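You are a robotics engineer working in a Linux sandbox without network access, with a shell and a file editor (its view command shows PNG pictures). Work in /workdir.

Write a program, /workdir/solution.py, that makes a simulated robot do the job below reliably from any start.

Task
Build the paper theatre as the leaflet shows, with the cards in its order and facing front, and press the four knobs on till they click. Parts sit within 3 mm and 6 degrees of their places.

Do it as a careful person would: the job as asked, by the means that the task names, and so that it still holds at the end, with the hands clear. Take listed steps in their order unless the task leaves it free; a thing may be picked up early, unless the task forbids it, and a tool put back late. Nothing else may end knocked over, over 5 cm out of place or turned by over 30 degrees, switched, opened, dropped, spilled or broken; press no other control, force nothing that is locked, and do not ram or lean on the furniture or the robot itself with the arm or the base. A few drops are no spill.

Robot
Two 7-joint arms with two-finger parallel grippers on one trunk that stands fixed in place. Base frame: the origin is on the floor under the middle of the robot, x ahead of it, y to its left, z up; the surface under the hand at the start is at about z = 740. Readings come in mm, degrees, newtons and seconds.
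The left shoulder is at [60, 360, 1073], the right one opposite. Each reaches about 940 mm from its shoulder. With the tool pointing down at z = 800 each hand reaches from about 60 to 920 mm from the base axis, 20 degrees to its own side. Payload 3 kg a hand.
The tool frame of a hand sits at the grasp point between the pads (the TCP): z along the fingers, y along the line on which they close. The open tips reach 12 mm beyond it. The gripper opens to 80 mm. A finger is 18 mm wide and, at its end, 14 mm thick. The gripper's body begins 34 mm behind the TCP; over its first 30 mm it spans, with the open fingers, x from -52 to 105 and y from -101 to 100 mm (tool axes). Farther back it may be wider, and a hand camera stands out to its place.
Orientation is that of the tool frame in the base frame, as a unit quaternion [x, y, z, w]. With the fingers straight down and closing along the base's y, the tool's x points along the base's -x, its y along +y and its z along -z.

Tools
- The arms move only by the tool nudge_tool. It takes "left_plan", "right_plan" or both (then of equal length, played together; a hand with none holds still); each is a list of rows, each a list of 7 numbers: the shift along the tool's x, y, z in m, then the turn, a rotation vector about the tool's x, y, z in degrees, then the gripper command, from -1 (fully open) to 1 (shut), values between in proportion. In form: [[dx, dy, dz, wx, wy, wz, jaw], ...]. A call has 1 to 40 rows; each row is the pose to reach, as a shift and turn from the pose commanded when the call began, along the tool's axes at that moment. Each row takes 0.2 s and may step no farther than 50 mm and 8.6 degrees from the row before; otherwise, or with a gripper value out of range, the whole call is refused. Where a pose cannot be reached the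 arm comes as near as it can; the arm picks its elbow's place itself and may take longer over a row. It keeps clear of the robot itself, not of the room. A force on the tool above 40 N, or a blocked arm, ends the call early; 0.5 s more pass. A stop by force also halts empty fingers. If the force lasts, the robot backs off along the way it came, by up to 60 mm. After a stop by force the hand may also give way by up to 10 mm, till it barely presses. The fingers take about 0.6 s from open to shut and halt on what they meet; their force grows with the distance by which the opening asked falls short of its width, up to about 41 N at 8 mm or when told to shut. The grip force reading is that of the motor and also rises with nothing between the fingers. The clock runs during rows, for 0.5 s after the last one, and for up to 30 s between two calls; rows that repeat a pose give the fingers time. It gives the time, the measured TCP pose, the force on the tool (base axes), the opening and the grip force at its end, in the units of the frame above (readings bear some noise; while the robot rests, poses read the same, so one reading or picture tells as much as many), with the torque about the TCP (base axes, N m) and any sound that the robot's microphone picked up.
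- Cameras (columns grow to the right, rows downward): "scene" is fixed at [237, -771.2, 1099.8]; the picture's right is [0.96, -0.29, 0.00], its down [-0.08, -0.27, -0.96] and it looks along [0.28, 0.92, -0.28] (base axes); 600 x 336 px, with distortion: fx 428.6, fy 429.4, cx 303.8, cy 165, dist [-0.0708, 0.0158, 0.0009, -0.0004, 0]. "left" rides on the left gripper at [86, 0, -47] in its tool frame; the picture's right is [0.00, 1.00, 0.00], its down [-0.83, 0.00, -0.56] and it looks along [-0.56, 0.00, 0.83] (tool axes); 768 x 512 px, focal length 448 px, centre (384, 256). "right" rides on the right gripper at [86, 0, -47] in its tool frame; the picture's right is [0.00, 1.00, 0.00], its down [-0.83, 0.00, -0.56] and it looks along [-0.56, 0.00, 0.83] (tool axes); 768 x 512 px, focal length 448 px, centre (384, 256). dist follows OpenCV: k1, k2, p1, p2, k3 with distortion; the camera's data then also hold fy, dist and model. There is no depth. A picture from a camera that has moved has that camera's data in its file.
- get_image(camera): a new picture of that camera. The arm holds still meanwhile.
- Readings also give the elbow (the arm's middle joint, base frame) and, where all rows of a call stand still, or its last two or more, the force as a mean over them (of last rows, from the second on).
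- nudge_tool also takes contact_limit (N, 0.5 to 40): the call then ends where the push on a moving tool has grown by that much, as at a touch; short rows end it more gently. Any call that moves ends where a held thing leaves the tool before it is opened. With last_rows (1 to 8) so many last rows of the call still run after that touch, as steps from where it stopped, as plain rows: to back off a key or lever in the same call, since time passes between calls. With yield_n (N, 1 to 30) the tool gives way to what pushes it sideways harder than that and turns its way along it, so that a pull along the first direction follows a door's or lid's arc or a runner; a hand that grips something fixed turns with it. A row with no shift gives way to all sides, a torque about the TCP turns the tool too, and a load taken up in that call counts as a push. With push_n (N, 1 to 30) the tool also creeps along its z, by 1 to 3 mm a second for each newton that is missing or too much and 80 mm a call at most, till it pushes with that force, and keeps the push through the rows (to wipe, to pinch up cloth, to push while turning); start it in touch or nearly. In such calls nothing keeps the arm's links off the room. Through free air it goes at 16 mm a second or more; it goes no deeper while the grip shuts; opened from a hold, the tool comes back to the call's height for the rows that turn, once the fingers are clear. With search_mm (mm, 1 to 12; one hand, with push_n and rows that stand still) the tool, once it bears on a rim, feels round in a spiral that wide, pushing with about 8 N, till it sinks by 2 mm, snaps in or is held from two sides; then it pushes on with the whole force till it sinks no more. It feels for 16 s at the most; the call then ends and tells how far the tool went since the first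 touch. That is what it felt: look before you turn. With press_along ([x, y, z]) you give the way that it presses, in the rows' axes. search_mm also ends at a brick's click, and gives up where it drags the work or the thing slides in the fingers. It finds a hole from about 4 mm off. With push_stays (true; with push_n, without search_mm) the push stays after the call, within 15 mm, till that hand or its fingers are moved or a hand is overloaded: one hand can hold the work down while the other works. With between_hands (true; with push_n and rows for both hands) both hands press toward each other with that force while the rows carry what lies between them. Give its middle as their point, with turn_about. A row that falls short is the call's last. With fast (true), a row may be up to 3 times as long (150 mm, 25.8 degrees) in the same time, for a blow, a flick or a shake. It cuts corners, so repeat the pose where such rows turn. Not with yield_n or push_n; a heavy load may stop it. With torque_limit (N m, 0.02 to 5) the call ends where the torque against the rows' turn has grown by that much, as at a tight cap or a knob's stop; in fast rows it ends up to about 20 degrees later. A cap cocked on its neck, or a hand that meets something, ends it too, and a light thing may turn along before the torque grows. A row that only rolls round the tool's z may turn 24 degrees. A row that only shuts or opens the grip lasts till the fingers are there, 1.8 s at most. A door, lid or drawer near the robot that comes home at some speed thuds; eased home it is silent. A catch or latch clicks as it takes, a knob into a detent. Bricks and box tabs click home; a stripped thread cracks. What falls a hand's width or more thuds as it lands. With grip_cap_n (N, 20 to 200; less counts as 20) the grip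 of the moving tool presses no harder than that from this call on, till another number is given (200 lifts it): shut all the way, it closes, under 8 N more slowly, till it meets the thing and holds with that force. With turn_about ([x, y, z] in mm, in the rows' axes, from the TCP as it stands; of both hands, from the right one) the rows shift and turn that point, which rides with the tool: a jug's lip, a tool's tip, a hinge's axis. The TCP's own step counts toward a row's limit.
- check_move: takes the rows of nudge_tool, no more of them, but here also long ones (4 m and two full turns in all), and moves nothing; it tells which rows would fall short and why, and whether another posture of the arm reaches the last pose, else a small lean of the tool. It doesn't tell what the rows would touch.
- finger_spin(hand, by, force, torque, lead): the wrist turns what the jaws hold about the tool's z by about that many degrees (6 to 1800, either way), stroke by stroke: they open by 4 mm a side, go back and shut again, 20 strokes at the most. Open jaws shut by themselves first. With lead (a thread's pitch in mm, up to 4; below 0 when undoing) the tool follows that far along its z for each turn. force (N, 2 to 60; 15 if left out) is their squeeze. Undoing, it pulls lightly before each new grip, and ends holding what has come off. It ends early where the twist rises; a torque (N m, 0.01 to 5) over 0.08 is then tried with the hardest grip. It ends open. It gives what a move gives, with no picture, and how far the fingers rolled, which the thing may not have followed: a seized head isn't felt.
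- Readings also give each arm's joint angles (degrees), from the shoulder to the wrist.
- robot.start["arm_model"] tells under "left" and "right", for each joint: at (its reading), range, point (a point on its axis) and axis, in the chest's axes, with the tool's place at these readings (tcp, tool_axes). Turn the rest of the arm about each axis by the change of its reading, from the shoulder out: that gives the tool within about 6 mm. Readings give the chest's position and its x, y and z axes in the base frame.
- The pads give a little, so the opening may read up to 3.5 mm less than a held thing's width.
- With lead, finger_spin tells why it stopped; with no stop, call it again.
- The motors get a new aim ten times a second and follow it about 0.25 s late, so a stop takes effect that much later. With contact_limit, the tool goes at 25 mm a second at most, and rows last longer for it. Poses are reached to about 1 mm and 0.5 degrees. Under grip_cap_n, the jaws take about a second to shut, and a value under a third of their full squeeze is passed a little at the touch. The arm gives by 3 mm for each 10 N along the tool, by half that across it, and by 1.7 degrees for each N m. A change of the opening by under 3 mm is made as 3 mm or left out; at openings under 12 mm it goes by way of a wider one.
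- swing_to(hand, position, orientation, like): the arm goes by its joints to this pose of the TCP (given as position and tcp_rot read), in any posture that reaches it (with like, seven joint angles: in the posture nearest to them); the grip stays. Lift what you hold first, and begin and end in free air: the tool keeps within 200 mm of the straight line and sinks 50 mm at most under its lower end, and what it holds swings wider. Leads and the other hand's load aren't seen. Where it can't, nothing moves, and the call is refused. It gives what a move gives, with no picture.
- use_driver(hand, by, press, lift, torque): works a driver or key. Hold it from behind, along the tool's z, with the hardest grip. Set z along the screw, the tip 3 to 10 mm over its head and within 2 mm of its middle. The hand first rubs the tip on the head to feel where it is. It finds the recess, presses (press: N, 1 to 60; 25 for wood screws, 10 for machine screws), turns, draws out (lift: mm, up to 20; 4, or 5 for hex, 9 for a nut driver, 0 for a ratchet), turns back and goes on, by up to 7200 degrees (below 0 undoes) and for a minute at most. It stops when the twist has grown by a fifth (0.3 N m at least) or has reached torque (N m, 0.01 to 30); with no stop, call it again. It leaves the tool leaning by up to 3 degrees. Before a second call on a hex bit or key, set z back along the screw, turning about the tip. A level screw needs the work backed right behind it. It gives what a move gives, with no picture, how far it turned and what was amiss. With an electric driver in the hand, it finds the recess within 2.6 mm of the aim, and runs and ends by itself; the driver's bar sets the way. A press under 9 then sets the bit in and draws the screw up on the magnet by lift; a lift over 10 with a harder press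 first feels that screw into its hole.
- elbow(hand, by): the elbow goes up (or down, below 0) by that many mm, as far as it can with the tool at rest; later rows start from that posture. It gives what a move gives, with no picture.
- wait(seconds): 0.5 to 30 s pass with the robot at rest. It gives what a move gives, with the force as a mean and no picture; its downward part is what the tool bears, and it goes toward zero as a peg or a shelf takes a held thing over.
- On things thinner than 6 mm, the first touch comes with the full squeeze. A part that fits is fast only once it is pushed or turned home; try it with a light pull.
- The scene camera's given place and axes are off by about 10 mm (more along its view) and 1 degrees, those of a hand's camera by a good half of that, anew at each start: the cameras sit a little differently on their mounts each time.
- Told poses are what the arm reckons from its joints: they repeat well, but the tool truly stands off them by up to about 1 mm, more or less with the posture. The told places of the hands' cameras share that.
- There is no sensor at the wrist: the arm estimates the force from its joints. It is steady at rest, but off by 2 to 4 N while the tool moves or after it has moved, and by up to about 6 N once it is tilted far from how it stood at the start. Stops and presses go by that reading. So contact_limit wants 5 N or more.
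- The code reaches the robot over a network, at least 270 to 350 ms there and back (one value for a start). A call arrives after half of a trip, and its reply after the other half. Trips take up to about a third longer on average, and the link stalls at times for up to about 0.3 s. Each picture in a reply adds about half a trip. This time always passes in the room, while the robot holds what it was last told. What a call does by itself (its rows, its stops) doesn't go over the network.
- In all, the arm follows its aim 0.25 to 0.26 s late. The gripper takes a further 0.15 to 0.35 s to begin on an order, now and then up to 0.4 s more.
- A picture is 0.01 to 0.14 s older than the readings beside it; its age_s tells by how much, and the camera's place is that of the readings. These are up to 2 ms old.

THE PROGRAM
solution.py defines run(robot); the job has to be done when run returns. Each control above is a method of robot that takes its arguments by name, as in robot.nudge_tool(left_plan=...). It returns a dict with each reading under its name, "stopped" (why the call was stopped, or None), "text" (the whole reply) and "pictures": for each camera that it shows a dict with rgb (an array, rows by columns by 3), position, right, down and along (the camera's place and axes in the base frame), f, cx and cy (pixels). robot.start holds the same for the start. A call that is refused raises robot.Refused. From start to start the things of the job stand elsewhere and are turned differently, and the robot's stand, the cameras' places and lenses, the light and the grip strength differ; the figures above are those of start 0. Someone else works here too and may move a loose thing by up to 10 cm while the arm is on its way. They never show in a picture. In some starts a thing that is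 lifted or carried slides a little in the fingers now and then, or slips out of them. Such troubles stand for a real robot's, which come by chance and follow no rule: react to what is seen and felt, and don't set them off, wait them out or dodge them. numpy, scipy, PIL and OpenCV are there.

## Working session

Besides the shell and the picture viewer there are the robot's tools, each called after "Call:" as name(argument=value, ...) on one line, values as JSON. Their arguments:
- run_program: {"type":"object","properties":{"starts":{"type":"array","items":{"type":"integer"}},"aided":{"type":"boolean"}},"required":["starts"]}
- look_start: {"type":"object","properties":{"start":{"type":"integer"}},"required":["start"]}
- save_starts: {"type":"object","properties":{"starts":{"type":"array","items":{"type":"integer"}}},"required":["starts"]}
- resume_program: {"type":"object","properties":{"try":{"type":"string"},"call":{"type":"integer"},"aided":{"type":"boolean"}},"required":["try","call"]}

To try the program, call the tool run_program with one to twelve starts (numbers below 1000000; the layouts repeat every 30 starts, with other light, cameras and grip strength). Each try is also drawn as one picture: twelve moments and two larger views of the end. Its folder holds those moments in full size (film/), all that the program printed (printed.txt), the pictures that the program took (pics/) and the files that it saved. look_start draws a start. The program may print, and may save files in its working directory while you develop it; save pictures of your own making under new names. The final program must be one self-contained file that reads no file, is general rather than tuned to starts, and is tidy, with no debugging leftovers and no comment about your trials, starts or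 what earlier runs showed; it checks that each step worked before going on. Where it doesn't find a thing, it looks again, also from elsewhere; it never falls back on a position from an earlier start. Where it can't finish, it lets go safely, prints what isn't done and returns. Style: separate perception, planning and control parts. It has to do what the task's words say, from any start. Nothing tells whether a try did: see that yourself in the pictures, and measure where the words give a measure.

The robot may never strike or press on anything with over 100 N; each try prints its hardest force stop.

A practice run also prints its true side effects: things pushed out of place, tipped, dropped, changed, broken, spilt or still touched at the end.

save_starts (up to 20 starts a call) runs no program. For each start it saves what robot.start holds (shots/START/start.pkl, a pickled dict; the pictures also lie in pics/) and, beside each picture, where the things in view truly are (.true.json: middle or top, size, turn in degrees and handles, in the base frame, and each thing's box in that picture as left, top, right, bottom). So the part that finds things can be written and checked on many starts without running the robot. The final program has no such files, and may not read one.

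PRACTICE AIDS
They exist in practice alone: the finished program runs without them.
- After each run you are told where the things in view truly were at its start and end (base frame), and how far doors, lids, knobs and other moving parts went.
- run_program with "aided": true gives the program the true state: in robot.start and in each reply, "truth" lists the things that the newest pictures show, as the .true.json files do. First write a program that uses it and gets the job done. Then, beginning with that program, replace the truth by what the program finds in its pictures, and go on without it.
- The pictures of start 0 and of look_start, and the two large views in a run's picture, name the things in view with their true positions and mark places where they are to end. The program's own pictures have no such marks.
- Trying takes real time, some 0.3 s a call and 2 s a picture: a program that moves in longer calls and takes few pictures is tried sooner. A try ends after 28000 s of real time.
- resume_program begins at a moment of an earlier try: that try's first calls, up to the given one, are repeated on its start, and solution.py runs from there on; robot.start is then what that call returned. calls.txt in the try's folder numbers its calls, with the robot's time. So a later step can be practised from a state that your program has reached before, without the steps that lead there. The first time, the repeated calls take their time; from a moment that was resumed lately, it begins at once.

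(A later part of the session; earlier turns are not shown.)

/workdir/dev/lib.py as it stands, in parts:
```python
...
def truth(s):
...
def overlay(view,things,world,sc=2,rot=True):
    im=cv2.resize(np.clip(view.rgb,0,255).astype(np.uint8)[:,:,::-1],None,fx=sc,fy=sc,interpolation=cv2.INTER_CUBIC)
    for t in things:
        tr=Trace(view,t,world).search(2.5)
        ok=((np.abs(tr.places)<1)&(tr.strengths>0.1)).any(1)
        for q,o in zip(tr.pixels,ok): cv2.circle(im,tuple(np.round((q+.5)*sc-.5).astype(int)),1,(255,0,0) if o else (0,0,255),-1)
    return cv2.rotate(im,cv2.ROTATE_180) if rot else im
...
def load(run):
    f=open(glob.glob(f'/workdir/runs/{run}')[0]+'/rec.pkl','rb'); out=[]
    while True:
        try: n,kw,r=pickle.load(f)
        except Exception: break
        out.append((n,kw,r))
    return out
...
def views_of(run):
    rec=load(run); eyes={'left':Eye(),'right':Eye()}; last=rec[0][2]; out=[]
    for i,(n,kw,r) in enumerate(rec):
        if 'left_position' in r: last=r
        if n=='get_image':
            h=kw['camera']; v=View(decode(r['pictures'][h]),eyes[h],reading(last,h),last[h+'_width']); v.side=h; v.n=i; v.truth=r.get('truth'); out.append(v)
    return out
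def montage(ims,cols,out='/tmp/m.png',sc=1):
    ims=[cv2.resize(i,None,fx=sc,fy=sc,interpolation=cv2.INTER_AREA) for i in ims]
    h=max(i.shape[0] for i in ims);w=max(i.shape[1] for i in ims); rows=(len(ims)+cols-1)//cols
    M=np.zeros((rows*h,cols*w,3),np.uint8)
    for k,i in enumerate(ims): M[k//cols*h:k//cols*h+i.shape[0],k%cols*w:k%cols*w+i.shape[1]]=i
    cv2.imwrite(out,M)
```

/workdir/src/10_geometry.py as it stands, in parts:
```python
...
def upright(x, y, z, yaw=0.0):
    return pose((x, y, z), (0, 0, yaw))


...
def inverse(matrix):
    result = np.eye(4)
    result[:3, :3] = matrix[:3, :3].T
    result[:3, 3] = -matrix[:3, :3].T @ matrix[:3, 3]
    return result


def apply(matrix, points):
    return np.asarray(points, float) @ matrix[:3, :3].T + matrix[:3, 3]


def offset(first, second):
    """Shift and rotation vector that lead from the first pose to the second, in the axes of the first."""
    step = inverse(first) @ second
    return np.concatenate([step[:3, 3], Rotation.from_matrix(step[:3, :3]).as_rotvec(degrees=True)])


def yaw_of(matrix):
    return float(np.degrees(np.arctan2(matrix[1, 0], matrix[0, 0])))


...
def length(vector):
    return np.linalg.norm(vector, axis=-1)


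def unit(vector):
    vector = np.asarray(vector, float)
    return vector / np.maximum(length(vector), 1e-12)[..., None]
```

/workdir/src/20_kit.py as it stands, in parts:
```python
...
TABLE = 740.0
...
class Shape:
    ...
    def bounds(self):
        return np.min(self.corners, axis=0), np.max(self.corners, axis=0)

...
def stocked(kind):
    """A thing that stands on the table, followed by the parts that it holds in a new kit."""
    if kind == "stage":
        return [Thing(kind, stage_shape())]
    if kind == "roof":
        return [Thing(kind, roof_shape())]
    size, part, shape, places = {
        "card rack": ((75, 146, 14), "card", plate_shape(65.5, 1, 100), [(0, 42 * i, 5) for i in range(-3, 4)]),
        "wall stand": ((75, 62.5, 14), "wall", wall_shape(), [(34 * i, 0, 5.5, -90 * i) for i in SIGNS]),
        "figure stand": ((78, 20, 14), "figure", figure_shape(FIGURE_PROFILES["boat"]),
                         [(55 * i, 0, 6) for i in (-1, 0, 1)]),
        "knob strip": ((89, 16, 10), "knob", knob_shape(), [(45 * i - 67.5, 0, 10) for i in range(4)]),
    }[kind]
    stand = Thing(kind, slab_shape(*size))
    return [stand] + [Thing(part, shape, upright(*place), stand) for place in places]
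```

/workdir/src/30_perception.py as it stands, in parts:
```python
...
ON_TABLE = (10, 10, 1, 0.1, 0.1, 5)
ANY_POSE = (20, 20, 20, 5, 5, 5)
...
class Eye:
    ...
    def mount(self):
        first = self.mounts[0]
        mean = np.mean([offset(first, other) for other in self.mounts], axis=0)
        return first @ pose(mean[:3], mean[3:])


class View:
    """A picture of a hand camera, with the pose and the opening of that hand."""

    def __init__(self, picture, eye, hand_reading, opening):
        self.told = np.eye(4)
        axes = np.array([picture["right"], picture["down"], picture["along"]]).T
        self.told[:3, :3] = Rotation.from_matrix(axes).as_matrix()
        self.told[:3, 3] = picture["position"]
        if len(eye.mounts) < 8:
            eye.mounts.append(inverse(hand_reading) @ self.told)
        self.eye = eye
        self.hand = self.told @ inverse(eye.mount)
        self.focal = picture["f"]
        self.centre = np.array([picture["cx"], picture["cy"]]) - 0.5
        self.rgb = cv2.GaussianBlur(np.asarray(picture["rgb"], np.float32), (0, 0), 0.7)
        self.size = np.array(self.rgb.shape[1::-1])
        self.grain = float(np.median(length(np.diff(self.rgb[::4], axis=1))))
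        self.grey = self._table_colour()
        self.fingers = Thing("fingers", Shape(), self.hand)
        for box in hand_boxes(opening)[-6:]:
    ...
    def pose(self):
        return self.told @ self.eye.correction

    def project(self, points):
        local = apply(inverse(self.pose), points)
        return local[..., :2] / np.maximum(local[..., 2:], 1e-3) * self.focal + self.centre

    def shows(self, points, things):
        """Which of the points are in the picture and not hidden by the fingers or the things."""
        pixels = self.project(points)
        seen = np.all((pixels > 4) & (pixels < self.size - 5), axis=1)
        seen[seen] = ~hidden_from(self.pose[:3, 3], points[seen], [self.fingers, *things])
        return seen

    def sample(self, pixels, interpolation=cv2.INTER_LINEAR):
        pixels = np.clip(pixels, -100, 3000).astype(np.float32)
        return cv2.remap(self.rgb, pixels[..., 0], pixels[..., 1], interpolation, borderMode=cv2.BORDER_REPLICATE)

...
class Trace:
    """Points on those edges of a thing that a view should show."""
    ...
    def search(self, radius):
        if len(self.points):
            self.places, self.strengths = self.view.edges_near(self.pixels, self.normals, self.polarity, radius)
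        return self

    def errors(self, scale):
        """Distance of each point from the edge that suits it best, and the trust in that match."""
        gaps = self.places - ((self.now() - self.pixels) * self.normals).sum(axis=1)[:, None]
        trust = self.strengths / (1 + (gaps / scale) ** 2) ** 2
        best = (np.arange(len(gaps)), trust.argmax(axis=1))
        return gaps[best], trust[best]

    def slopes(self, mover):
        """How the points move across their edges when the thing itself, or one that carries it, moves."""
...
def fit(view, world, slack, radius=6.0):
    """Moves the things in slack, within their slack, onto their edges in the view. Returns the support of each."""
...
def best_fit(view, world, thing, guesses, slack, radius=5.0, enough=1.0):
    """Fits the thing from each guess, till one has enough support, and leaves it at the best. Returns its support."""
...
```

```bash
cd /workdir && python3 - <<'EOF'
import re
s=open('src/30_perception.py').read()
s=s.replace('''        return first @ pose(mean[:3], mean[3:])

''','''        return first @ pose(mean[:3], mean[3:])

    def calibrate(self, sightings):
        """Finds the correction under which a thing, seen from several sides, stands at one place on the table.

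        A sighting is the told pose of the camera and the pose of the thing in the camera. Returns each one's misfit.
        """
        first = sightings[0][0] @ sightings[0][1]
        first = upright(*first[:2, 3], TABLE, yaw_of(first))

        def misfits(values):
            correction, place = pose(values[:3], values[3:6]), first @ pose(values[6:9], values[9:])
            return np.array([offset(place, told @ correction @ seen) for told, seen in sightings]) * (1, 1, 1, 4, 4, 4)

        def cost(values):
            return np.append(misfits(values) / 0.3, values / (9, 9, 9, 1, 1, 1, 99, 99, 0.3, 0.1, 0.1, 99))

        values = least_squares(cost, np.zeros(12), loss="soft_l1", diff_step=None).x
        self.correction = pose(values[:3], values[3:6])
        return length(misfits(values))

''',1)
open('src/30_perception.py','w').write(s)
EOF
cat > dev/t9.py <<'EOF'
from lib import *
def calibrated(s,verbose=False):
    V=views_of(f'009_start{s}'); tr=truth(s); T=tr['stage']
    for side in('left','right'):
        sg=[]
        for v in V:
            if v.side!=side: continue
            st=stocked('stage')[0]; ray=unit(v.pose[:3,3]-T[:3,3])
            a=best_fit(v,[st],st,[pose(ray*d+(x,y,0))@T for d in(0,-10,10,20) for x,y in((0,0),(6,0),(-6,0),(0,6),(0,-6))],ANY_POSE,10,0.9)
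            if a>0.9 and len(Trace(v,st,[st]).points)>250: sg.append((v.told,inverse(v.pose)@st.pose)); eye=v.eye
        t0=time.time(); m=eye.calibrate(sg)
        if verbose:
            print(s,side,offset(np.eye(4),eye.correction),m,round(time.time()-t0,2))
            print('     ',np.mean([offset(T,t@eye.correction@c) for t,c in sg],0),np.std([offset(T,t@eye.correction@c) for t,c in sg],0))
    return V
if __name__=='__main__':
    for s in [2,3,4,13,17,21,23,36,48,50]: calibrated(s,True)
EOF
cd dev && python3 t9.py
```

```text
2 left [-1.16 -7.52 -1.6   0.08  0.23 -0.71] [0.55 0.36 0.26 0.34] 0.06
      [ 0.65  1.53  0.12  0.03  0.05 -0.48] [0.24 0.15 0.14 0.04 0.04 0.01]
2 right [-3.52  2.75 -4.08 -0.3   0.04 -0.66] [0.29 0.44 0.1  0.17 0.54] 0.05
      [ 0.36  1.55 -0.    0.09 -0.01 -0.42] [0.12 0.15 0.25 0.02 0.02 0.02]
3 left [ -3.28 -12.25  15.05   0.44  -0.14   0.84] [0.62 0.34 0.32 0.23 0.14] 0.11
      [ 1.66  0.44 -0.02  0.02 -0.   -0.25] [0.09 0.1  0.25 0.04 0.04 0.02]
3 right [ 3.1  -0.41 -1.25 -0.25  0.8   0.08] [0.54 0.85 0.34 1.16 0.37 0.34 0.28] 0.06
      [ 1.    0.2  -0.11 -0.03 -0.02 -0.23] [0.29 0.09 0.28 0.04 0.11 0.03]
4 left [ 0.73  4.83 -0.85  0.28  0.06 -0.13] [0.41 0.3  0.31 0.29 0.37] 0.04
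      [ 2.75 -0.48 -0.06 -0.04 -0.07 -0.45] [0.13 0.18 0.21 0.02 0.02 0.02]
4 right [-0.52 -2.01 -6.07 -0.7  -0.34 -0.24] [1.05 0.72 0.67 0.35 0.31 0.3  0.32] 0.06
      [ 0.86  0.1  -0.04  0.02  0.04 -0.36] [0.17 0.28 0.34 0.06 0.06 0.02]
13 left [ 7.24 -2.76 -3.2   0.01  0.01  0.31] [0.4  0.24 0.31 0.21 0.15] 0.07
      [ 0.59 -1.27  0.05  0.09 -0.11  0.13] [0.11 0.1  0.17 0.03 0.02 0.02]
13 right [-5.93  0.97  5.03 -0.16 -0.27 -0.16] [0.58 0.47 0.34 0.34 0.26 0.25 0.12] 0.09
      [ 0.71 -0.98 -0.09 -0.02 -0.04  0.21] [0.08 0.17 0.07 0.05 0.05 0.02]
17 left [-3.57  2.29 -3.7  -0.48  0.1   0.09] [0.79 0.77 0.45 0.32] 0.06
      [-0.4   0.23  0.07 -0.09  0.    0.43] [0.38 0.12 0.14 0.09 0.04 0.04]
17 right [ 0.73  1.19  5.21 -0.53  0.21 -0.06] [0.3  0.16 0.42 0.19 0.06] 0.05
      [-0.46  0.98  0.06  0.01  0.02  0.39] [0.09 0.09 0.15 0.01 0.03 0.02]
21 left [ 1.44  2.15  4.73 -0.54  0.06 -0.08] [0.36 0.39 1.18 0.19 0.27 0.24] 0.06
      [-1.55 -0.23  0.1   0.08  0.05  0.13] [0.13 0.14 0.16 0.1  0.05 0.03]
21 right [ 0.14  0.68  6.04  0.75 -0.5   0.07] [0.53 0.59 0.62 0.29 0.14 0.1 ] 0.05
      [-1.56 -0.14 -0.06  0.11  0.01  0.15] [0.27 0.16 0.28 0.02 0.01 0.01]
23 left [ 2.56 -0.   -1.18 -0.28 -0.5  -0.57] [0.96 0.58 0.33 0.66 0.66 0.49 0.28] 0.08
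      [-0.25  0.61  0.51 -0.14 -0.04  0.1 ] [0.28 0.45 0.14 0.03 0.05 0.02]
23 right [ 2.44 -1.17 -2.42 -0.    0.19 -0.24] [0.58 0.5  0.54 0.5  0.51] 0.05
      [-1.41  1.82  0.17 -0.03  0.22  0.43] [0.28 0.27 0.28 0.03 0.02 0.03]
36 left [ 3.85 -3.07 -6.41  0.17 -0.08 -0.81] [0.5  0.42 0.55 0.38 0.33 0.24] 0.06
      [ 0.5   0.15  0.1   0.05  0.05 -0.59] [0.27 0.05 0.26 0.03 0.02 0.01]
36 right [-4.7   1.6   6.06  0.53  0.31  0.67] [0.71 0.55 0.39 0.59 0.26 0.41] 0.07
      [-0.74  1.07  0.14  0.11  0.15 -0.51] [0.16 0.3  0.3  0.03 0.02 0.04]
48 left [-0.37  1.22 -8.52  0.16 -0.24  0.08] [0.4  0.46 0.29 0.42 0.23 0.32 0.23] 0.05
      [ 3.08 -0.34  0.14 -0.02 -0.09 -0.23] [0.15 0.18 0.19 0.04 0.02 0.01]
48 right [ 1.36 -4.3   4.91  0.3   0.04 -0.6 ] [0.66 0.3  0.51 0.16 0.23 0.17] 0.09
      [ 1.16 -0.3  -0.08  0.01  0.06 -0.14] [0.22 0.26 0.1  0.03 0.02 0.02]
50 left [ 0.62 -2.44  9.34  0.52  0.05  0.09] [0.61 0.49 0.13 0.17 0.18] 0.06
      [ 0.21 -1.68  0.08 -0.04  0.04  0.1 ] [0.09 0.03 0.12 0.05 0.07 0.02]
50 right [-3.6   0.37 -2.37  0.16 -0.14  0.48] [0.32 0.69 0.53 0.27 0.31 0.27 0.24] 0.08
      [ 1.4  -2.04 -0.02 -0.08 -0.01  0.16] [0.21 0.26 0.17 0.03 0.02 0.01]
```

```bash
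cd /workdir/dev && cat > t10.py <<'EOF'
from t9 import *
s=int(sys.argv[1]); V=calibrated(s); tr=truth(s)
fam={k:stocked(k) for k in tr}
world=[t for f in fam.values() for t in f]
ims=[]
for v in [V[1],[v for v in V if v.side=='right'][1]]:
    for k,f in fam.items():
        f[0].local=tr[k].copy()
        a=fit(v,world,{f[0]:ON_TABLE},6)[f[0]]
        print(v.side,k,round(a,2),offset(tr[k],f[0].pose))
        for p in f[1:]:
            L=p.local.copy(); a=fit(v,world,{p:(1,1,1,2,0.5,0.5)},4)[p]
            if a>0.1: print('      ',round(a,2),offset(L,p.local))
    ims.append(overlay(v,world,world))
montage(ims,1)
EOF
python3 t10.py 3
```

```text
left stage 0.99 [ 1.54  0.29  0.49 -0.01  0.02 -0.27]
left roof 0.94 [-1.62 -0.55 -0.12 -0.    0.    0.21]
left card rack 0.9 [-1.44  0.    2.06  0.    0.01  0.16]
       0.56 [ 0.39 -0.22  0.33 -0.69  0.39 -0.07]
       0.63 [ 0.64 -1.94 -0.01 -1.57  0.27  0.12]
       0.8 [-0.11 -0.02 -0.24 -0.04 -0.09 -0.01]
       0.93 [ 0.05 -0.76 -0.31  0.36  0.04  0.06]
       0.58 [-0.02 -1.12  0.19  1.04  0.26  0.15]
       0.65 [ 0.04 -1.2   0.57  1.33 -0.    0.23]
left wall stand 0.87 [-0.79 -0.53  0.25  0.01  0.    0.41]
left figure stand 0.91 [ 0.84 -0.42  0.1  -0.   -0.    0.34]
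       0.83 [-1.29 -0.17 -0.51  0.4  -0.09 -0.08]
       0.82 [-0.17 -0.37  0.12  1.11  0.02 -0.18]
left knob strip 0.0 [0. 0. 0. 0. 0. 0.]
right stage 0.99 [ 0.38  0.17 -0.03 -0.   -0.   -0.22]
right roof 0.97 [-0.98 -0.11 -0.58  0.04  0.    0.31]
right card rack 0.78 [-2.71 -1.22  0.02  0.   -0.    0.21]
right wall stand 0.93 [-1.08 -0.79  0.06  0.01 -0.    0.45]
       0.63 [-0.85  1.   -0.63  0.25  0.04  0.01]
       0.69 [ 0.57  0.17 -0.73 -0.43 -0.19 -0.21]
right figure stand 0.89 [ 2.08 -0.26 -0.01 -0.    0.    0.42]
       0.76 [-0.2  -0.34  0.11 -2.3   0.01  0.47]
right knob strip 0.0 [0. 0. 0. 0. 0. 0.]
```

View /tmp/m.png

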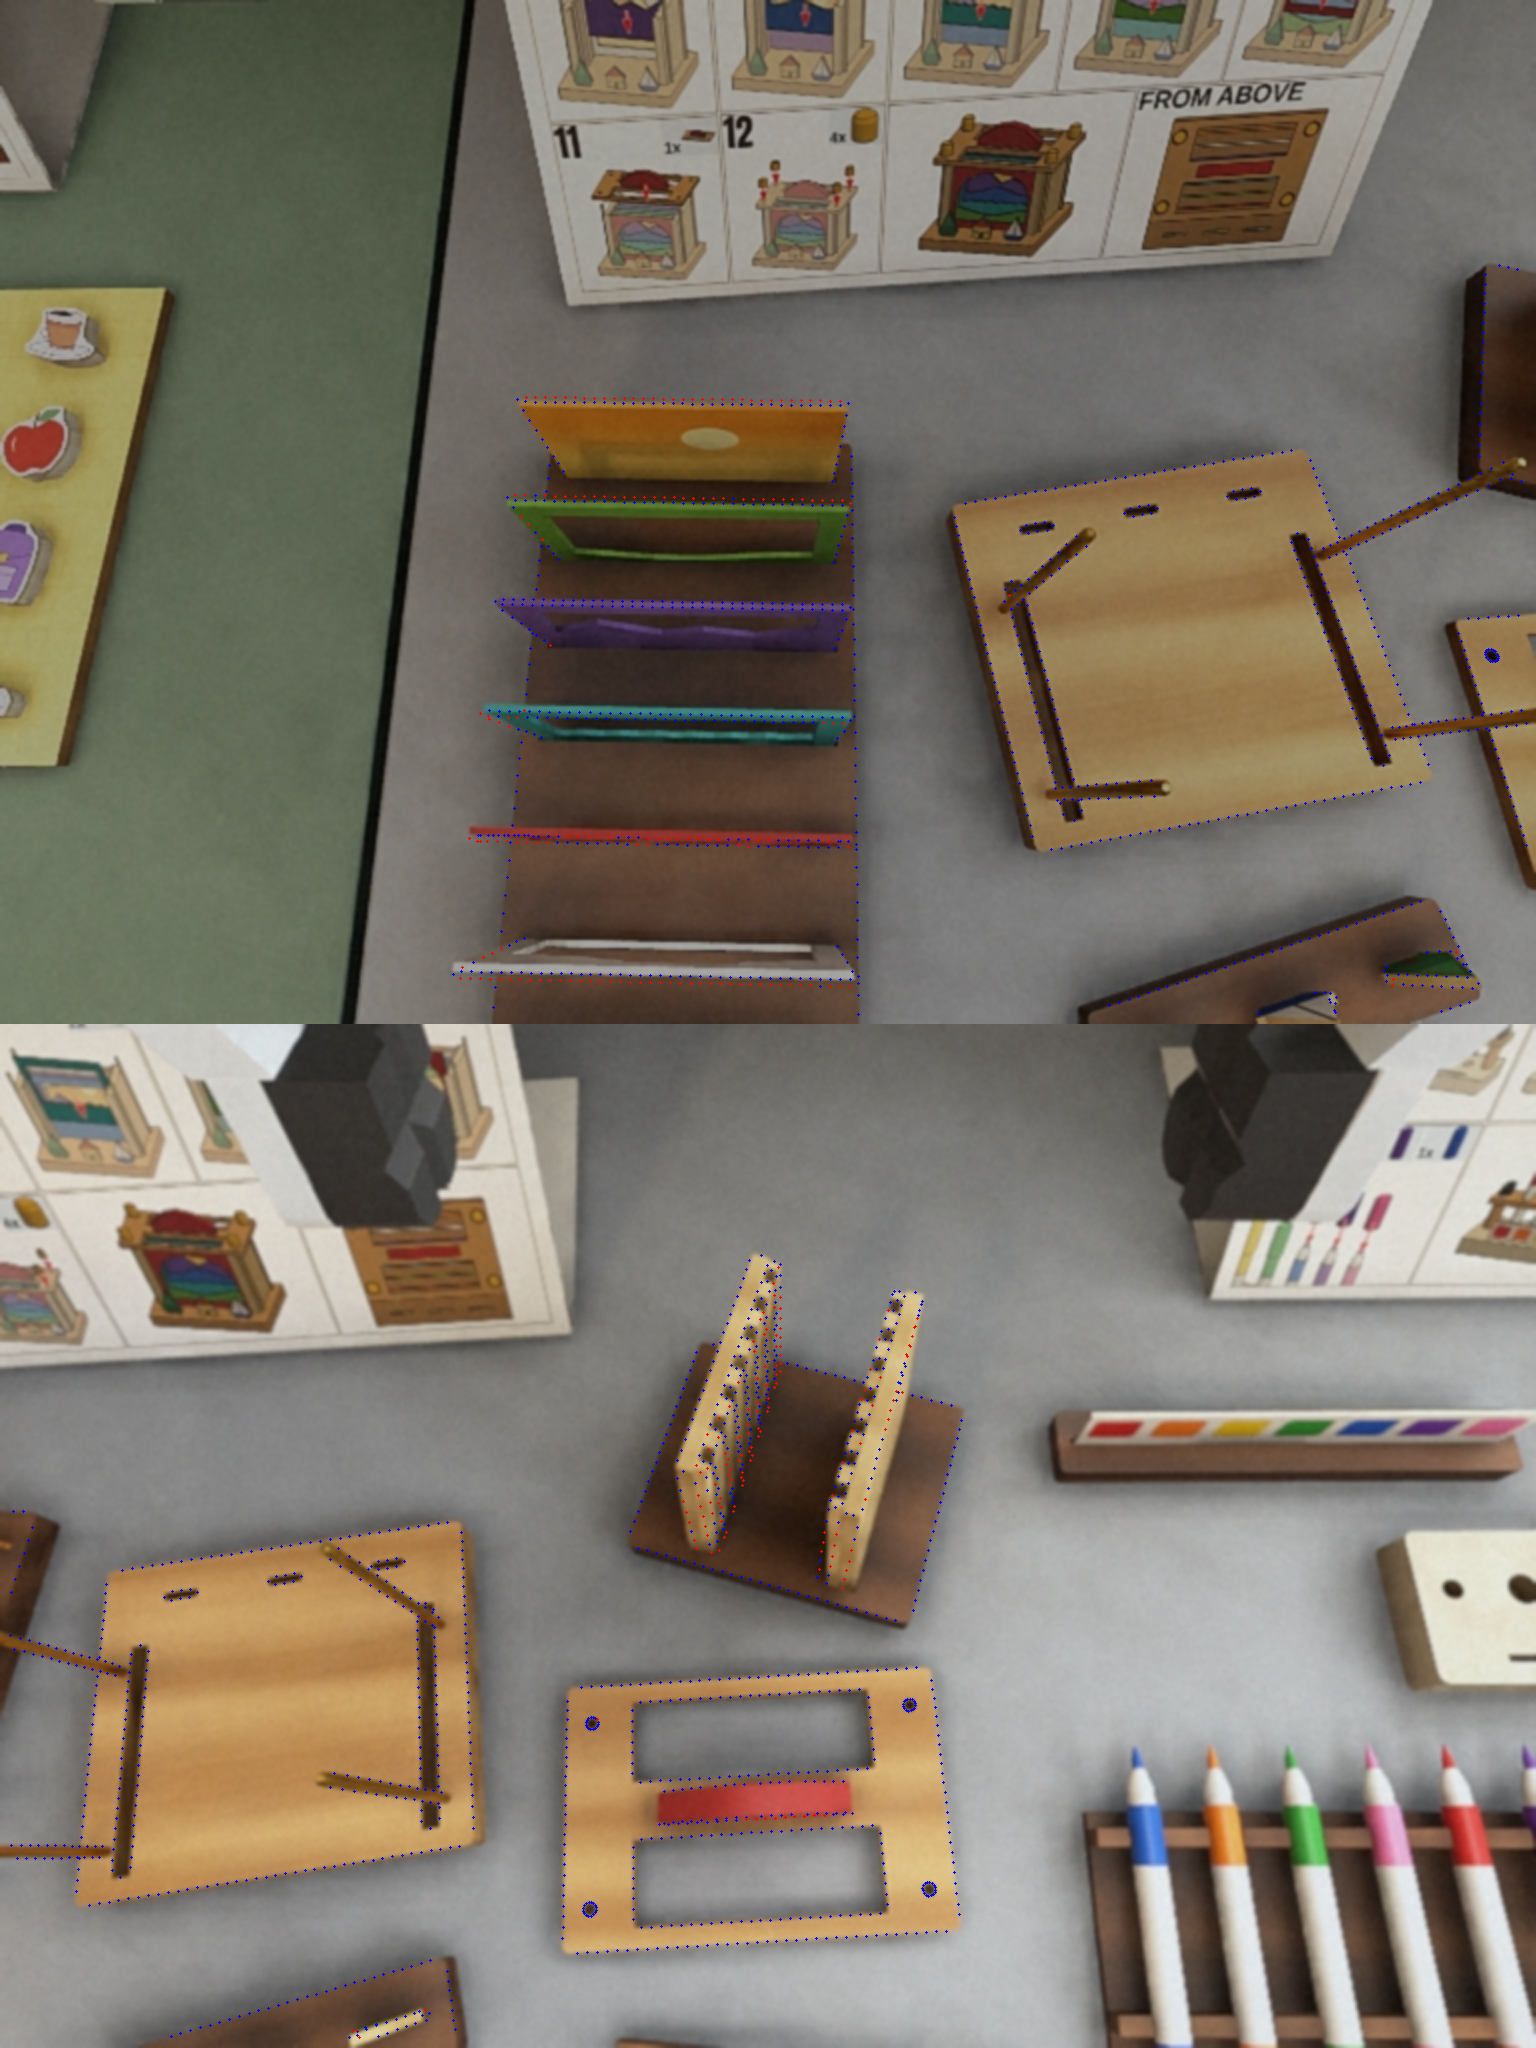

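```bash
cd /workdir/dev && cat > t11.py <<'EOF'
from t9 import *
res={}
for s in [2,3,4,13,17,21,36,48,50]:
    V=calibrated(s); tr=truth(s)
    fam={k:stocked(k) for k in tr}
    world=[t for f in fam.values() for t in f]
    for k,f in fam.items(): f[0].local=tr[k].copy()
    for k in ['card rack','wall stand','figure stand','knob strip']:
      for side in ('left','right'):
        b=fam[k][0]; rows=[];rhs=[]
        vs=[v for v in V if v.side==side]
        b.local=tr[k].copy(); fit(vs[2],world,{b:ON_TABLE},6)
        for v in vs:
            t=Trace(v,b,world).search(4)
            if not len(t.points): continue
            e,w=t.errors(2.0); J=t.slopes(b); hx,hy,_=b.shape.bounds()[1]
            A=np.column_stack([J[:,[0,1,2,5]],J[:,0]*t.points[:,0]/hx,J[:,1]*t.points[:,1]/hy]); rows.append(A*np.sqrt(w)[:,None]); rhs.append(e*np.sqrt(w))
        x=np.linalg.lstsq(np.vstack(rows),np.concatenate(rhs),rcond=None)[0]
        res.setdefault(k,[]).append([x[4]+hx,x[5]+hy,x[2]+b.pose[2,3]-740+b.shape.bounds()[1][2]])
for k,r in res.items(): print(k,np.median(r,0),np.std(r,0))
EOF
python3 t11.py; cat > t12.py <<'EOF'
from t9 import *
# leaflet: homography between two calibrated right views -> plane, corners by hand in start 3
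s=3;V=calibrated(s); R=[v for v in V if v.side=='right']
a,b=R[-1],R[3]
sift=cv2.SIFT_create()
g=lambda v:cv2.cvtColor(np.clip(v.rgb,0,255).astype(np.uint8),cv2.COLOR_RGB2GRAY)
def ray(v,p): return v.pose[:3,:3]@np.append((np.array(p)-v.centre)/v.focal,1)
def tri(a,b):
    ka,da=sift.detectAndCompute(g(a),None);kb,db=sift.detectAndCompute(g(b),None);P=[]
    for m,n in cv2.BFMatcher().knnMatch(da,db,k=2):
        if m.distance<0.7*n.distance:
            r1,r2=ray(a,ka[m.queryIdx].pt),ray(b,kb[m.trainIdx].pt)
            t,res,_,_=np.linalg.lstsq(np.array([r1,-r2]).T,b.pose[:3,3]-a.pose[:3,3],rcond=None)
            if res[0]<2: P.append(a.pose[:3,3]+t[0]*r1)
    return np.array(P)
P=np.vstack([tri(a,b) for b in (R[1],R[2],R[3],R[4])]); P=P[(P[:,0]>850)&(P[:,1]>-100)&(P[:,2]>750)]
for _ in range(4):
    c=P.mean(0); n=np.linalg.svd(P-c)[2][2]; d=(P-c)@n; P=P[abs(d)<2.5*d.std()]
print(len(P),c,n,d.std())
for px in [(62,38),(297,36),(298,197),(75,207)]:
    p=(767-px[0]/.6,511-px[1]/.6); r=ray(a,p); print(a.pose[:3,3]+r*((c-a.pose[:3,3])@n)/(r@n))
EOF
python3 t12.py
```

```text
card rack [ 75.01 145.1   16.64] [0.24 1.21 1.23]
wall stand [75.07 62.58 14.56] [0.3  0.16 0.37]
figure stand [78.8  20.11 13.7 ] [0.68 0.22 0.4 ]
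knob strip [89.51 16.1   9.26] [0.22 0.26 0.68]
304 [903.97  89.08 807.81] [-0.87 -0.06  0.5 ] 1.615418084395307
[1003.31  327.4  1008.38]
[1028.24  -86.37 1004.51]
[880.63 -95.52 745.95]
[853.28 322.59 746.11]
```

```bash
cd /workdir && python3 - <<'EOF'
s=open('src/20_kit.py').read()
s=s.replace('"card rack": ((75, 146, 14)','"card rack": ((75, 146, 16)').replace('"knob strip": ((89, 16, 10)','"knob strip": ((89.5, 16, 10)').replace('"figure stand": ((78, 20, 14)','"figure stand": ((78.5, 20, 14)')
open('src/20_kit.py','w').write(s)
EOF
cd dev; cat > t13.py <<'EOF'
from t9 import *
# rectified faces of figures and cards
ims=[]
for s in [2,4,13,21,50]:
    V=calibrated(s); tr=truth(s); f=stocked('figure stand'); b=f[0]
    def q(v):
        b.local=tr['figure stand']
        if not v.shows(apply(b.pose,[(-60,0,50),(60,0,50),(0,0,20)]),[]).all(): return 0
        d=v.pose[:3,3]-b.pose[:3,3]; return abs(unit(d)@b.pose[:3,1])/length(d)
    v=max(V,key=q); fit(v,f,{b:ON_TABLE},6)
    xs=np.arange(-80,80,.2); zs=np.arange(60,5,-.2)
    sd=np.sign((v.pose[:3,3]-b.pose[:3,3])@b.pose[:3,1])
    g=np.stack(np.broadcast_arrays(xs[None],2*sd,zs[:,None]),-1)
    ims.append(v.sample(v.project(apply(b.pose,g)),cv2.INTER_CUBIC).clip(0,255).astype(np.uint8)[:,:,::-1]); print(sd,q(v)*447)
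montage(ims,2)
EOF
python3 t13.py; cat ../runs/007_start0/calls.txt | sed -n 55,64p | cut -c1-300; python3 -c "
from lib import *
r=load('009_start2'); print(r[1][2].keys()); print(r[1][2]['text']); print(r[3][2]['truth'][:3])"
```

```text
1.0 0.625637550138022
1.0 0.6355721259228857
1.0 0.6847654224642797
1.0 0.6186289820968539
1.0 0.610605050607872
55 105.8 s nudge_tool
56 107.6 s nudge_tool
57 108.7 s nudge_tool
58 111.4 s nudge_tool
59 113.9 s nudge_tool
60 116.0 s nudge_tool
61 119.2 s nudge_tool
62 120.7 s nudge_tool
63 121.8 s nudge_tool
64 122.2 s get_image
dict_keys(['stopped', 'text', 'time_s', 'left_position', 'left_tcp_rot', 'left_contact_force', 'left_ft_torque', 'left_width', 'left_grip_force', 'left_joint angles', 'left_elbow', 'right_position', 'right_tcp_rot', 'right_contact_force', 'right_ft_torque', 'right_width', 'right_grip_force', 'right_joint angles', 'right_elbow', "right joints allow a turn about the tool's z of", 'chest position', 'chest axes', 'truth', 'pictures'])
time_s: 2.8
left_position: [540.0, 271.3, 1022.1]
left_tcp_rot: [0.0, 1.0, 0.0, 0.0]
left_contact_force: [0.5, 0.0, -1.0]
left_ft_torque: [0.17, 0.24, 0.1]
left_width: 80.0
left_grip_force: 0.1
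left_joint angles: [6.4, -6.8, 4.0, 134.1, 0.6, 52.7, 10.0]
left_elbow: [103.1, 349.1, 1396.9]
right_position: [379.5, -560.0, 1060.2]
right_tcp_rot: [0.0, 1.0, 0.001, 0.001]
right_contact_force: [-0.4, 0.8, -0.7]
right_ft_torque: [0.2, 0.1, 0.04]
right_width: 80.0
right_grip_force: 0.1
right_joint angles: [-9.5, -31.8, -21.3, 149.5, -12.5, 61.1, -21.7]
right_elbow: [-44.9, -372.9, 1381.9]
right joints allow a turn about the tool's z of: [200.0, -230.0]
chest position: [0.1, 0.1, 1072.9]
chest axes: [[1.0, -0.0001, 0.0], [0.0001, 1.0, -0.0001], [0.0, 0.0001, 1.0]]
[{'name': 'theatre stage', 'centre': [796.0, -21.0, 809.0], 'size': [180.0, 160.0, 138.0], 'yaw': -85.0, 'tilt': 0, 'foot_top_z': [740.0, 878.0]}, {'name': 'side wall', 'centre': [837.0, -215.0, 801.0], 'size': [13.0, 108.0, 112.0], 'yaw': -99.0, 'tilt': 3, 'foot_top_z': [745.0, 857.0]}, {'name': 'side wall', 'centre': [825.0, -284.0, 801.0], 'size': [13.0, 108.0, 112.0], 'yaw': 81.0, 'tilt': 3, 'foot_top_z': [745.0, 857.0]}]
```

View /tmp/m.png

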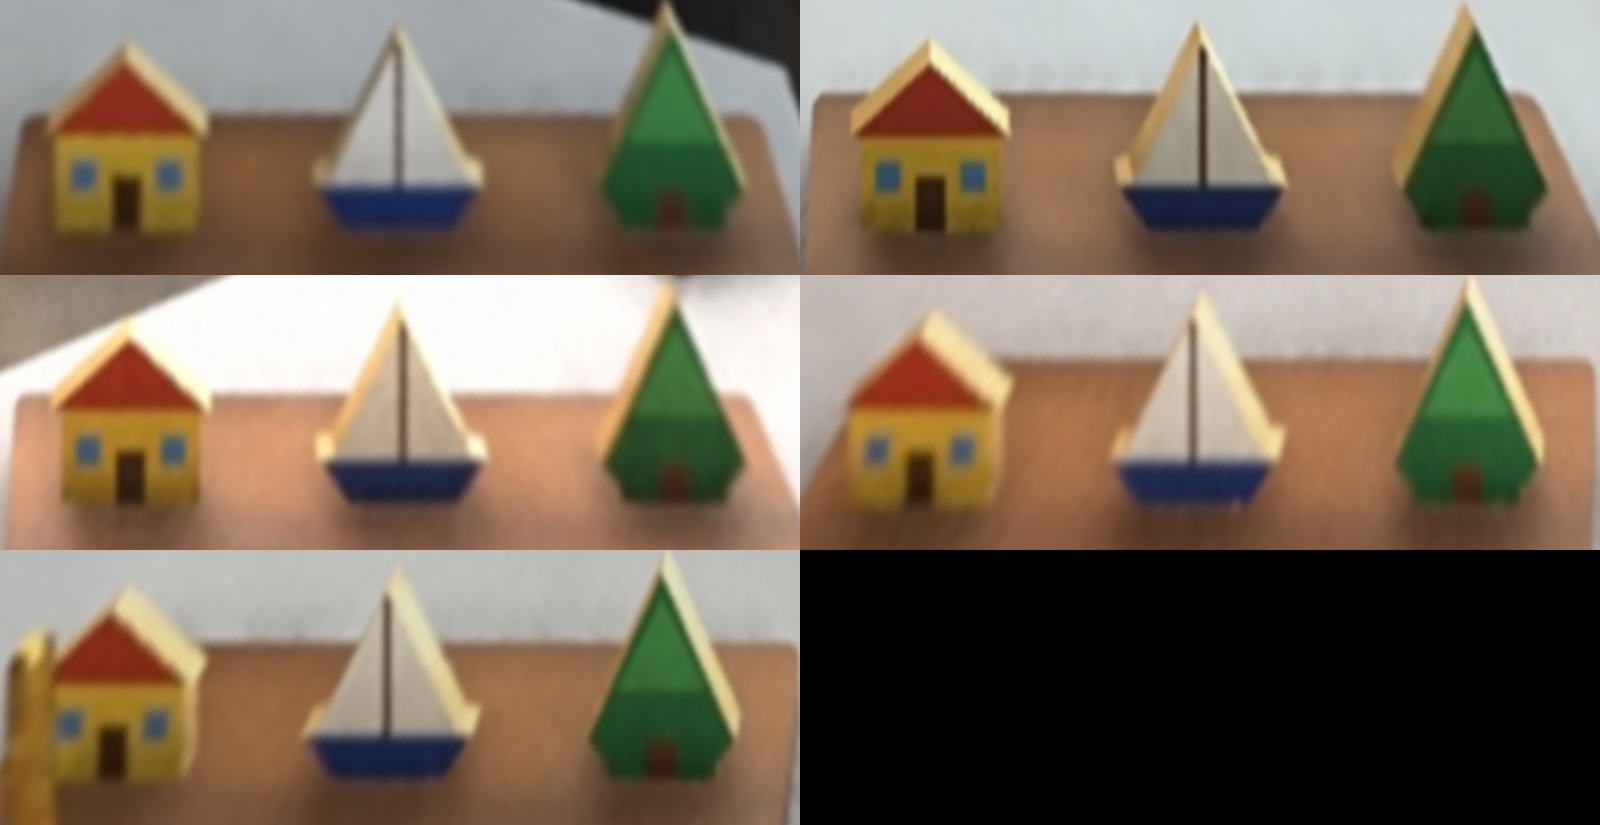

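```bash
cd /workdir && git status 2>/dev/null | head -3; grep -n "calibrate" src/30_perception.py; grep -n "146" src/20_kit.py; which git; python3 - <<'EOF'
import pickle
d=pickle.load(open('/workdir/shots/0/start.pkl','rb'))
print(d['arm_model']['left'])
EOF
```

```text
39:    def calibrate(self, sightings):
200:        "card rack": ((75, 146, 16), "card", plate_shape(65.5, 1, 100), [(0, 42 * i, 5) for i in range(-3, 4)]),
{'at': [-1.13, -10.5, 4.55, 129.64, 0.96, 60.85, 2.9], 'range': [[-164.0, 164.0], [-99.0, 99.0], [-164.0, 164.0], [6.0, 174.0], [-164.0, 164.0], [-33.0, 179.0], [-209.0, 119.0]], 'point': [[60.0, 360.0, 0.0], [60.0, 360.0, 0.0], [2.4, 358.9, 310.7], [83.4, 353.9, 325.7], [458.3, 333.7, 210.6], [458.3, 333.7, 210.6], [546.2, 329.3, 103.5]], 'axis': [[0.0, 0.0, -1.0], [-0.0198, 0.9998, 0.0], [0.1822, 0.0036, -0.9832], [0.0583, 0.9982, 0.0145], [-0.8721, 0.0439, 0.4874], [0.0501, 0.9987, -0.0002], [0.0004, 0.0002, 1.0]], 'slides': [False, False, False, False, False, False, False], 'tcp': [546.2, 329.2, 3.5], 'tool_axes': [[-1.0, -0.0005, 0.0004], [-0.0005, 1.0, -0.0002], [-0.0004, -0.0002, -1.0]]}which: no git in (/usr/local/sbin:/usr/local/bin:/usr/sbin:/usr/bin:/sbin:/bin)
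```

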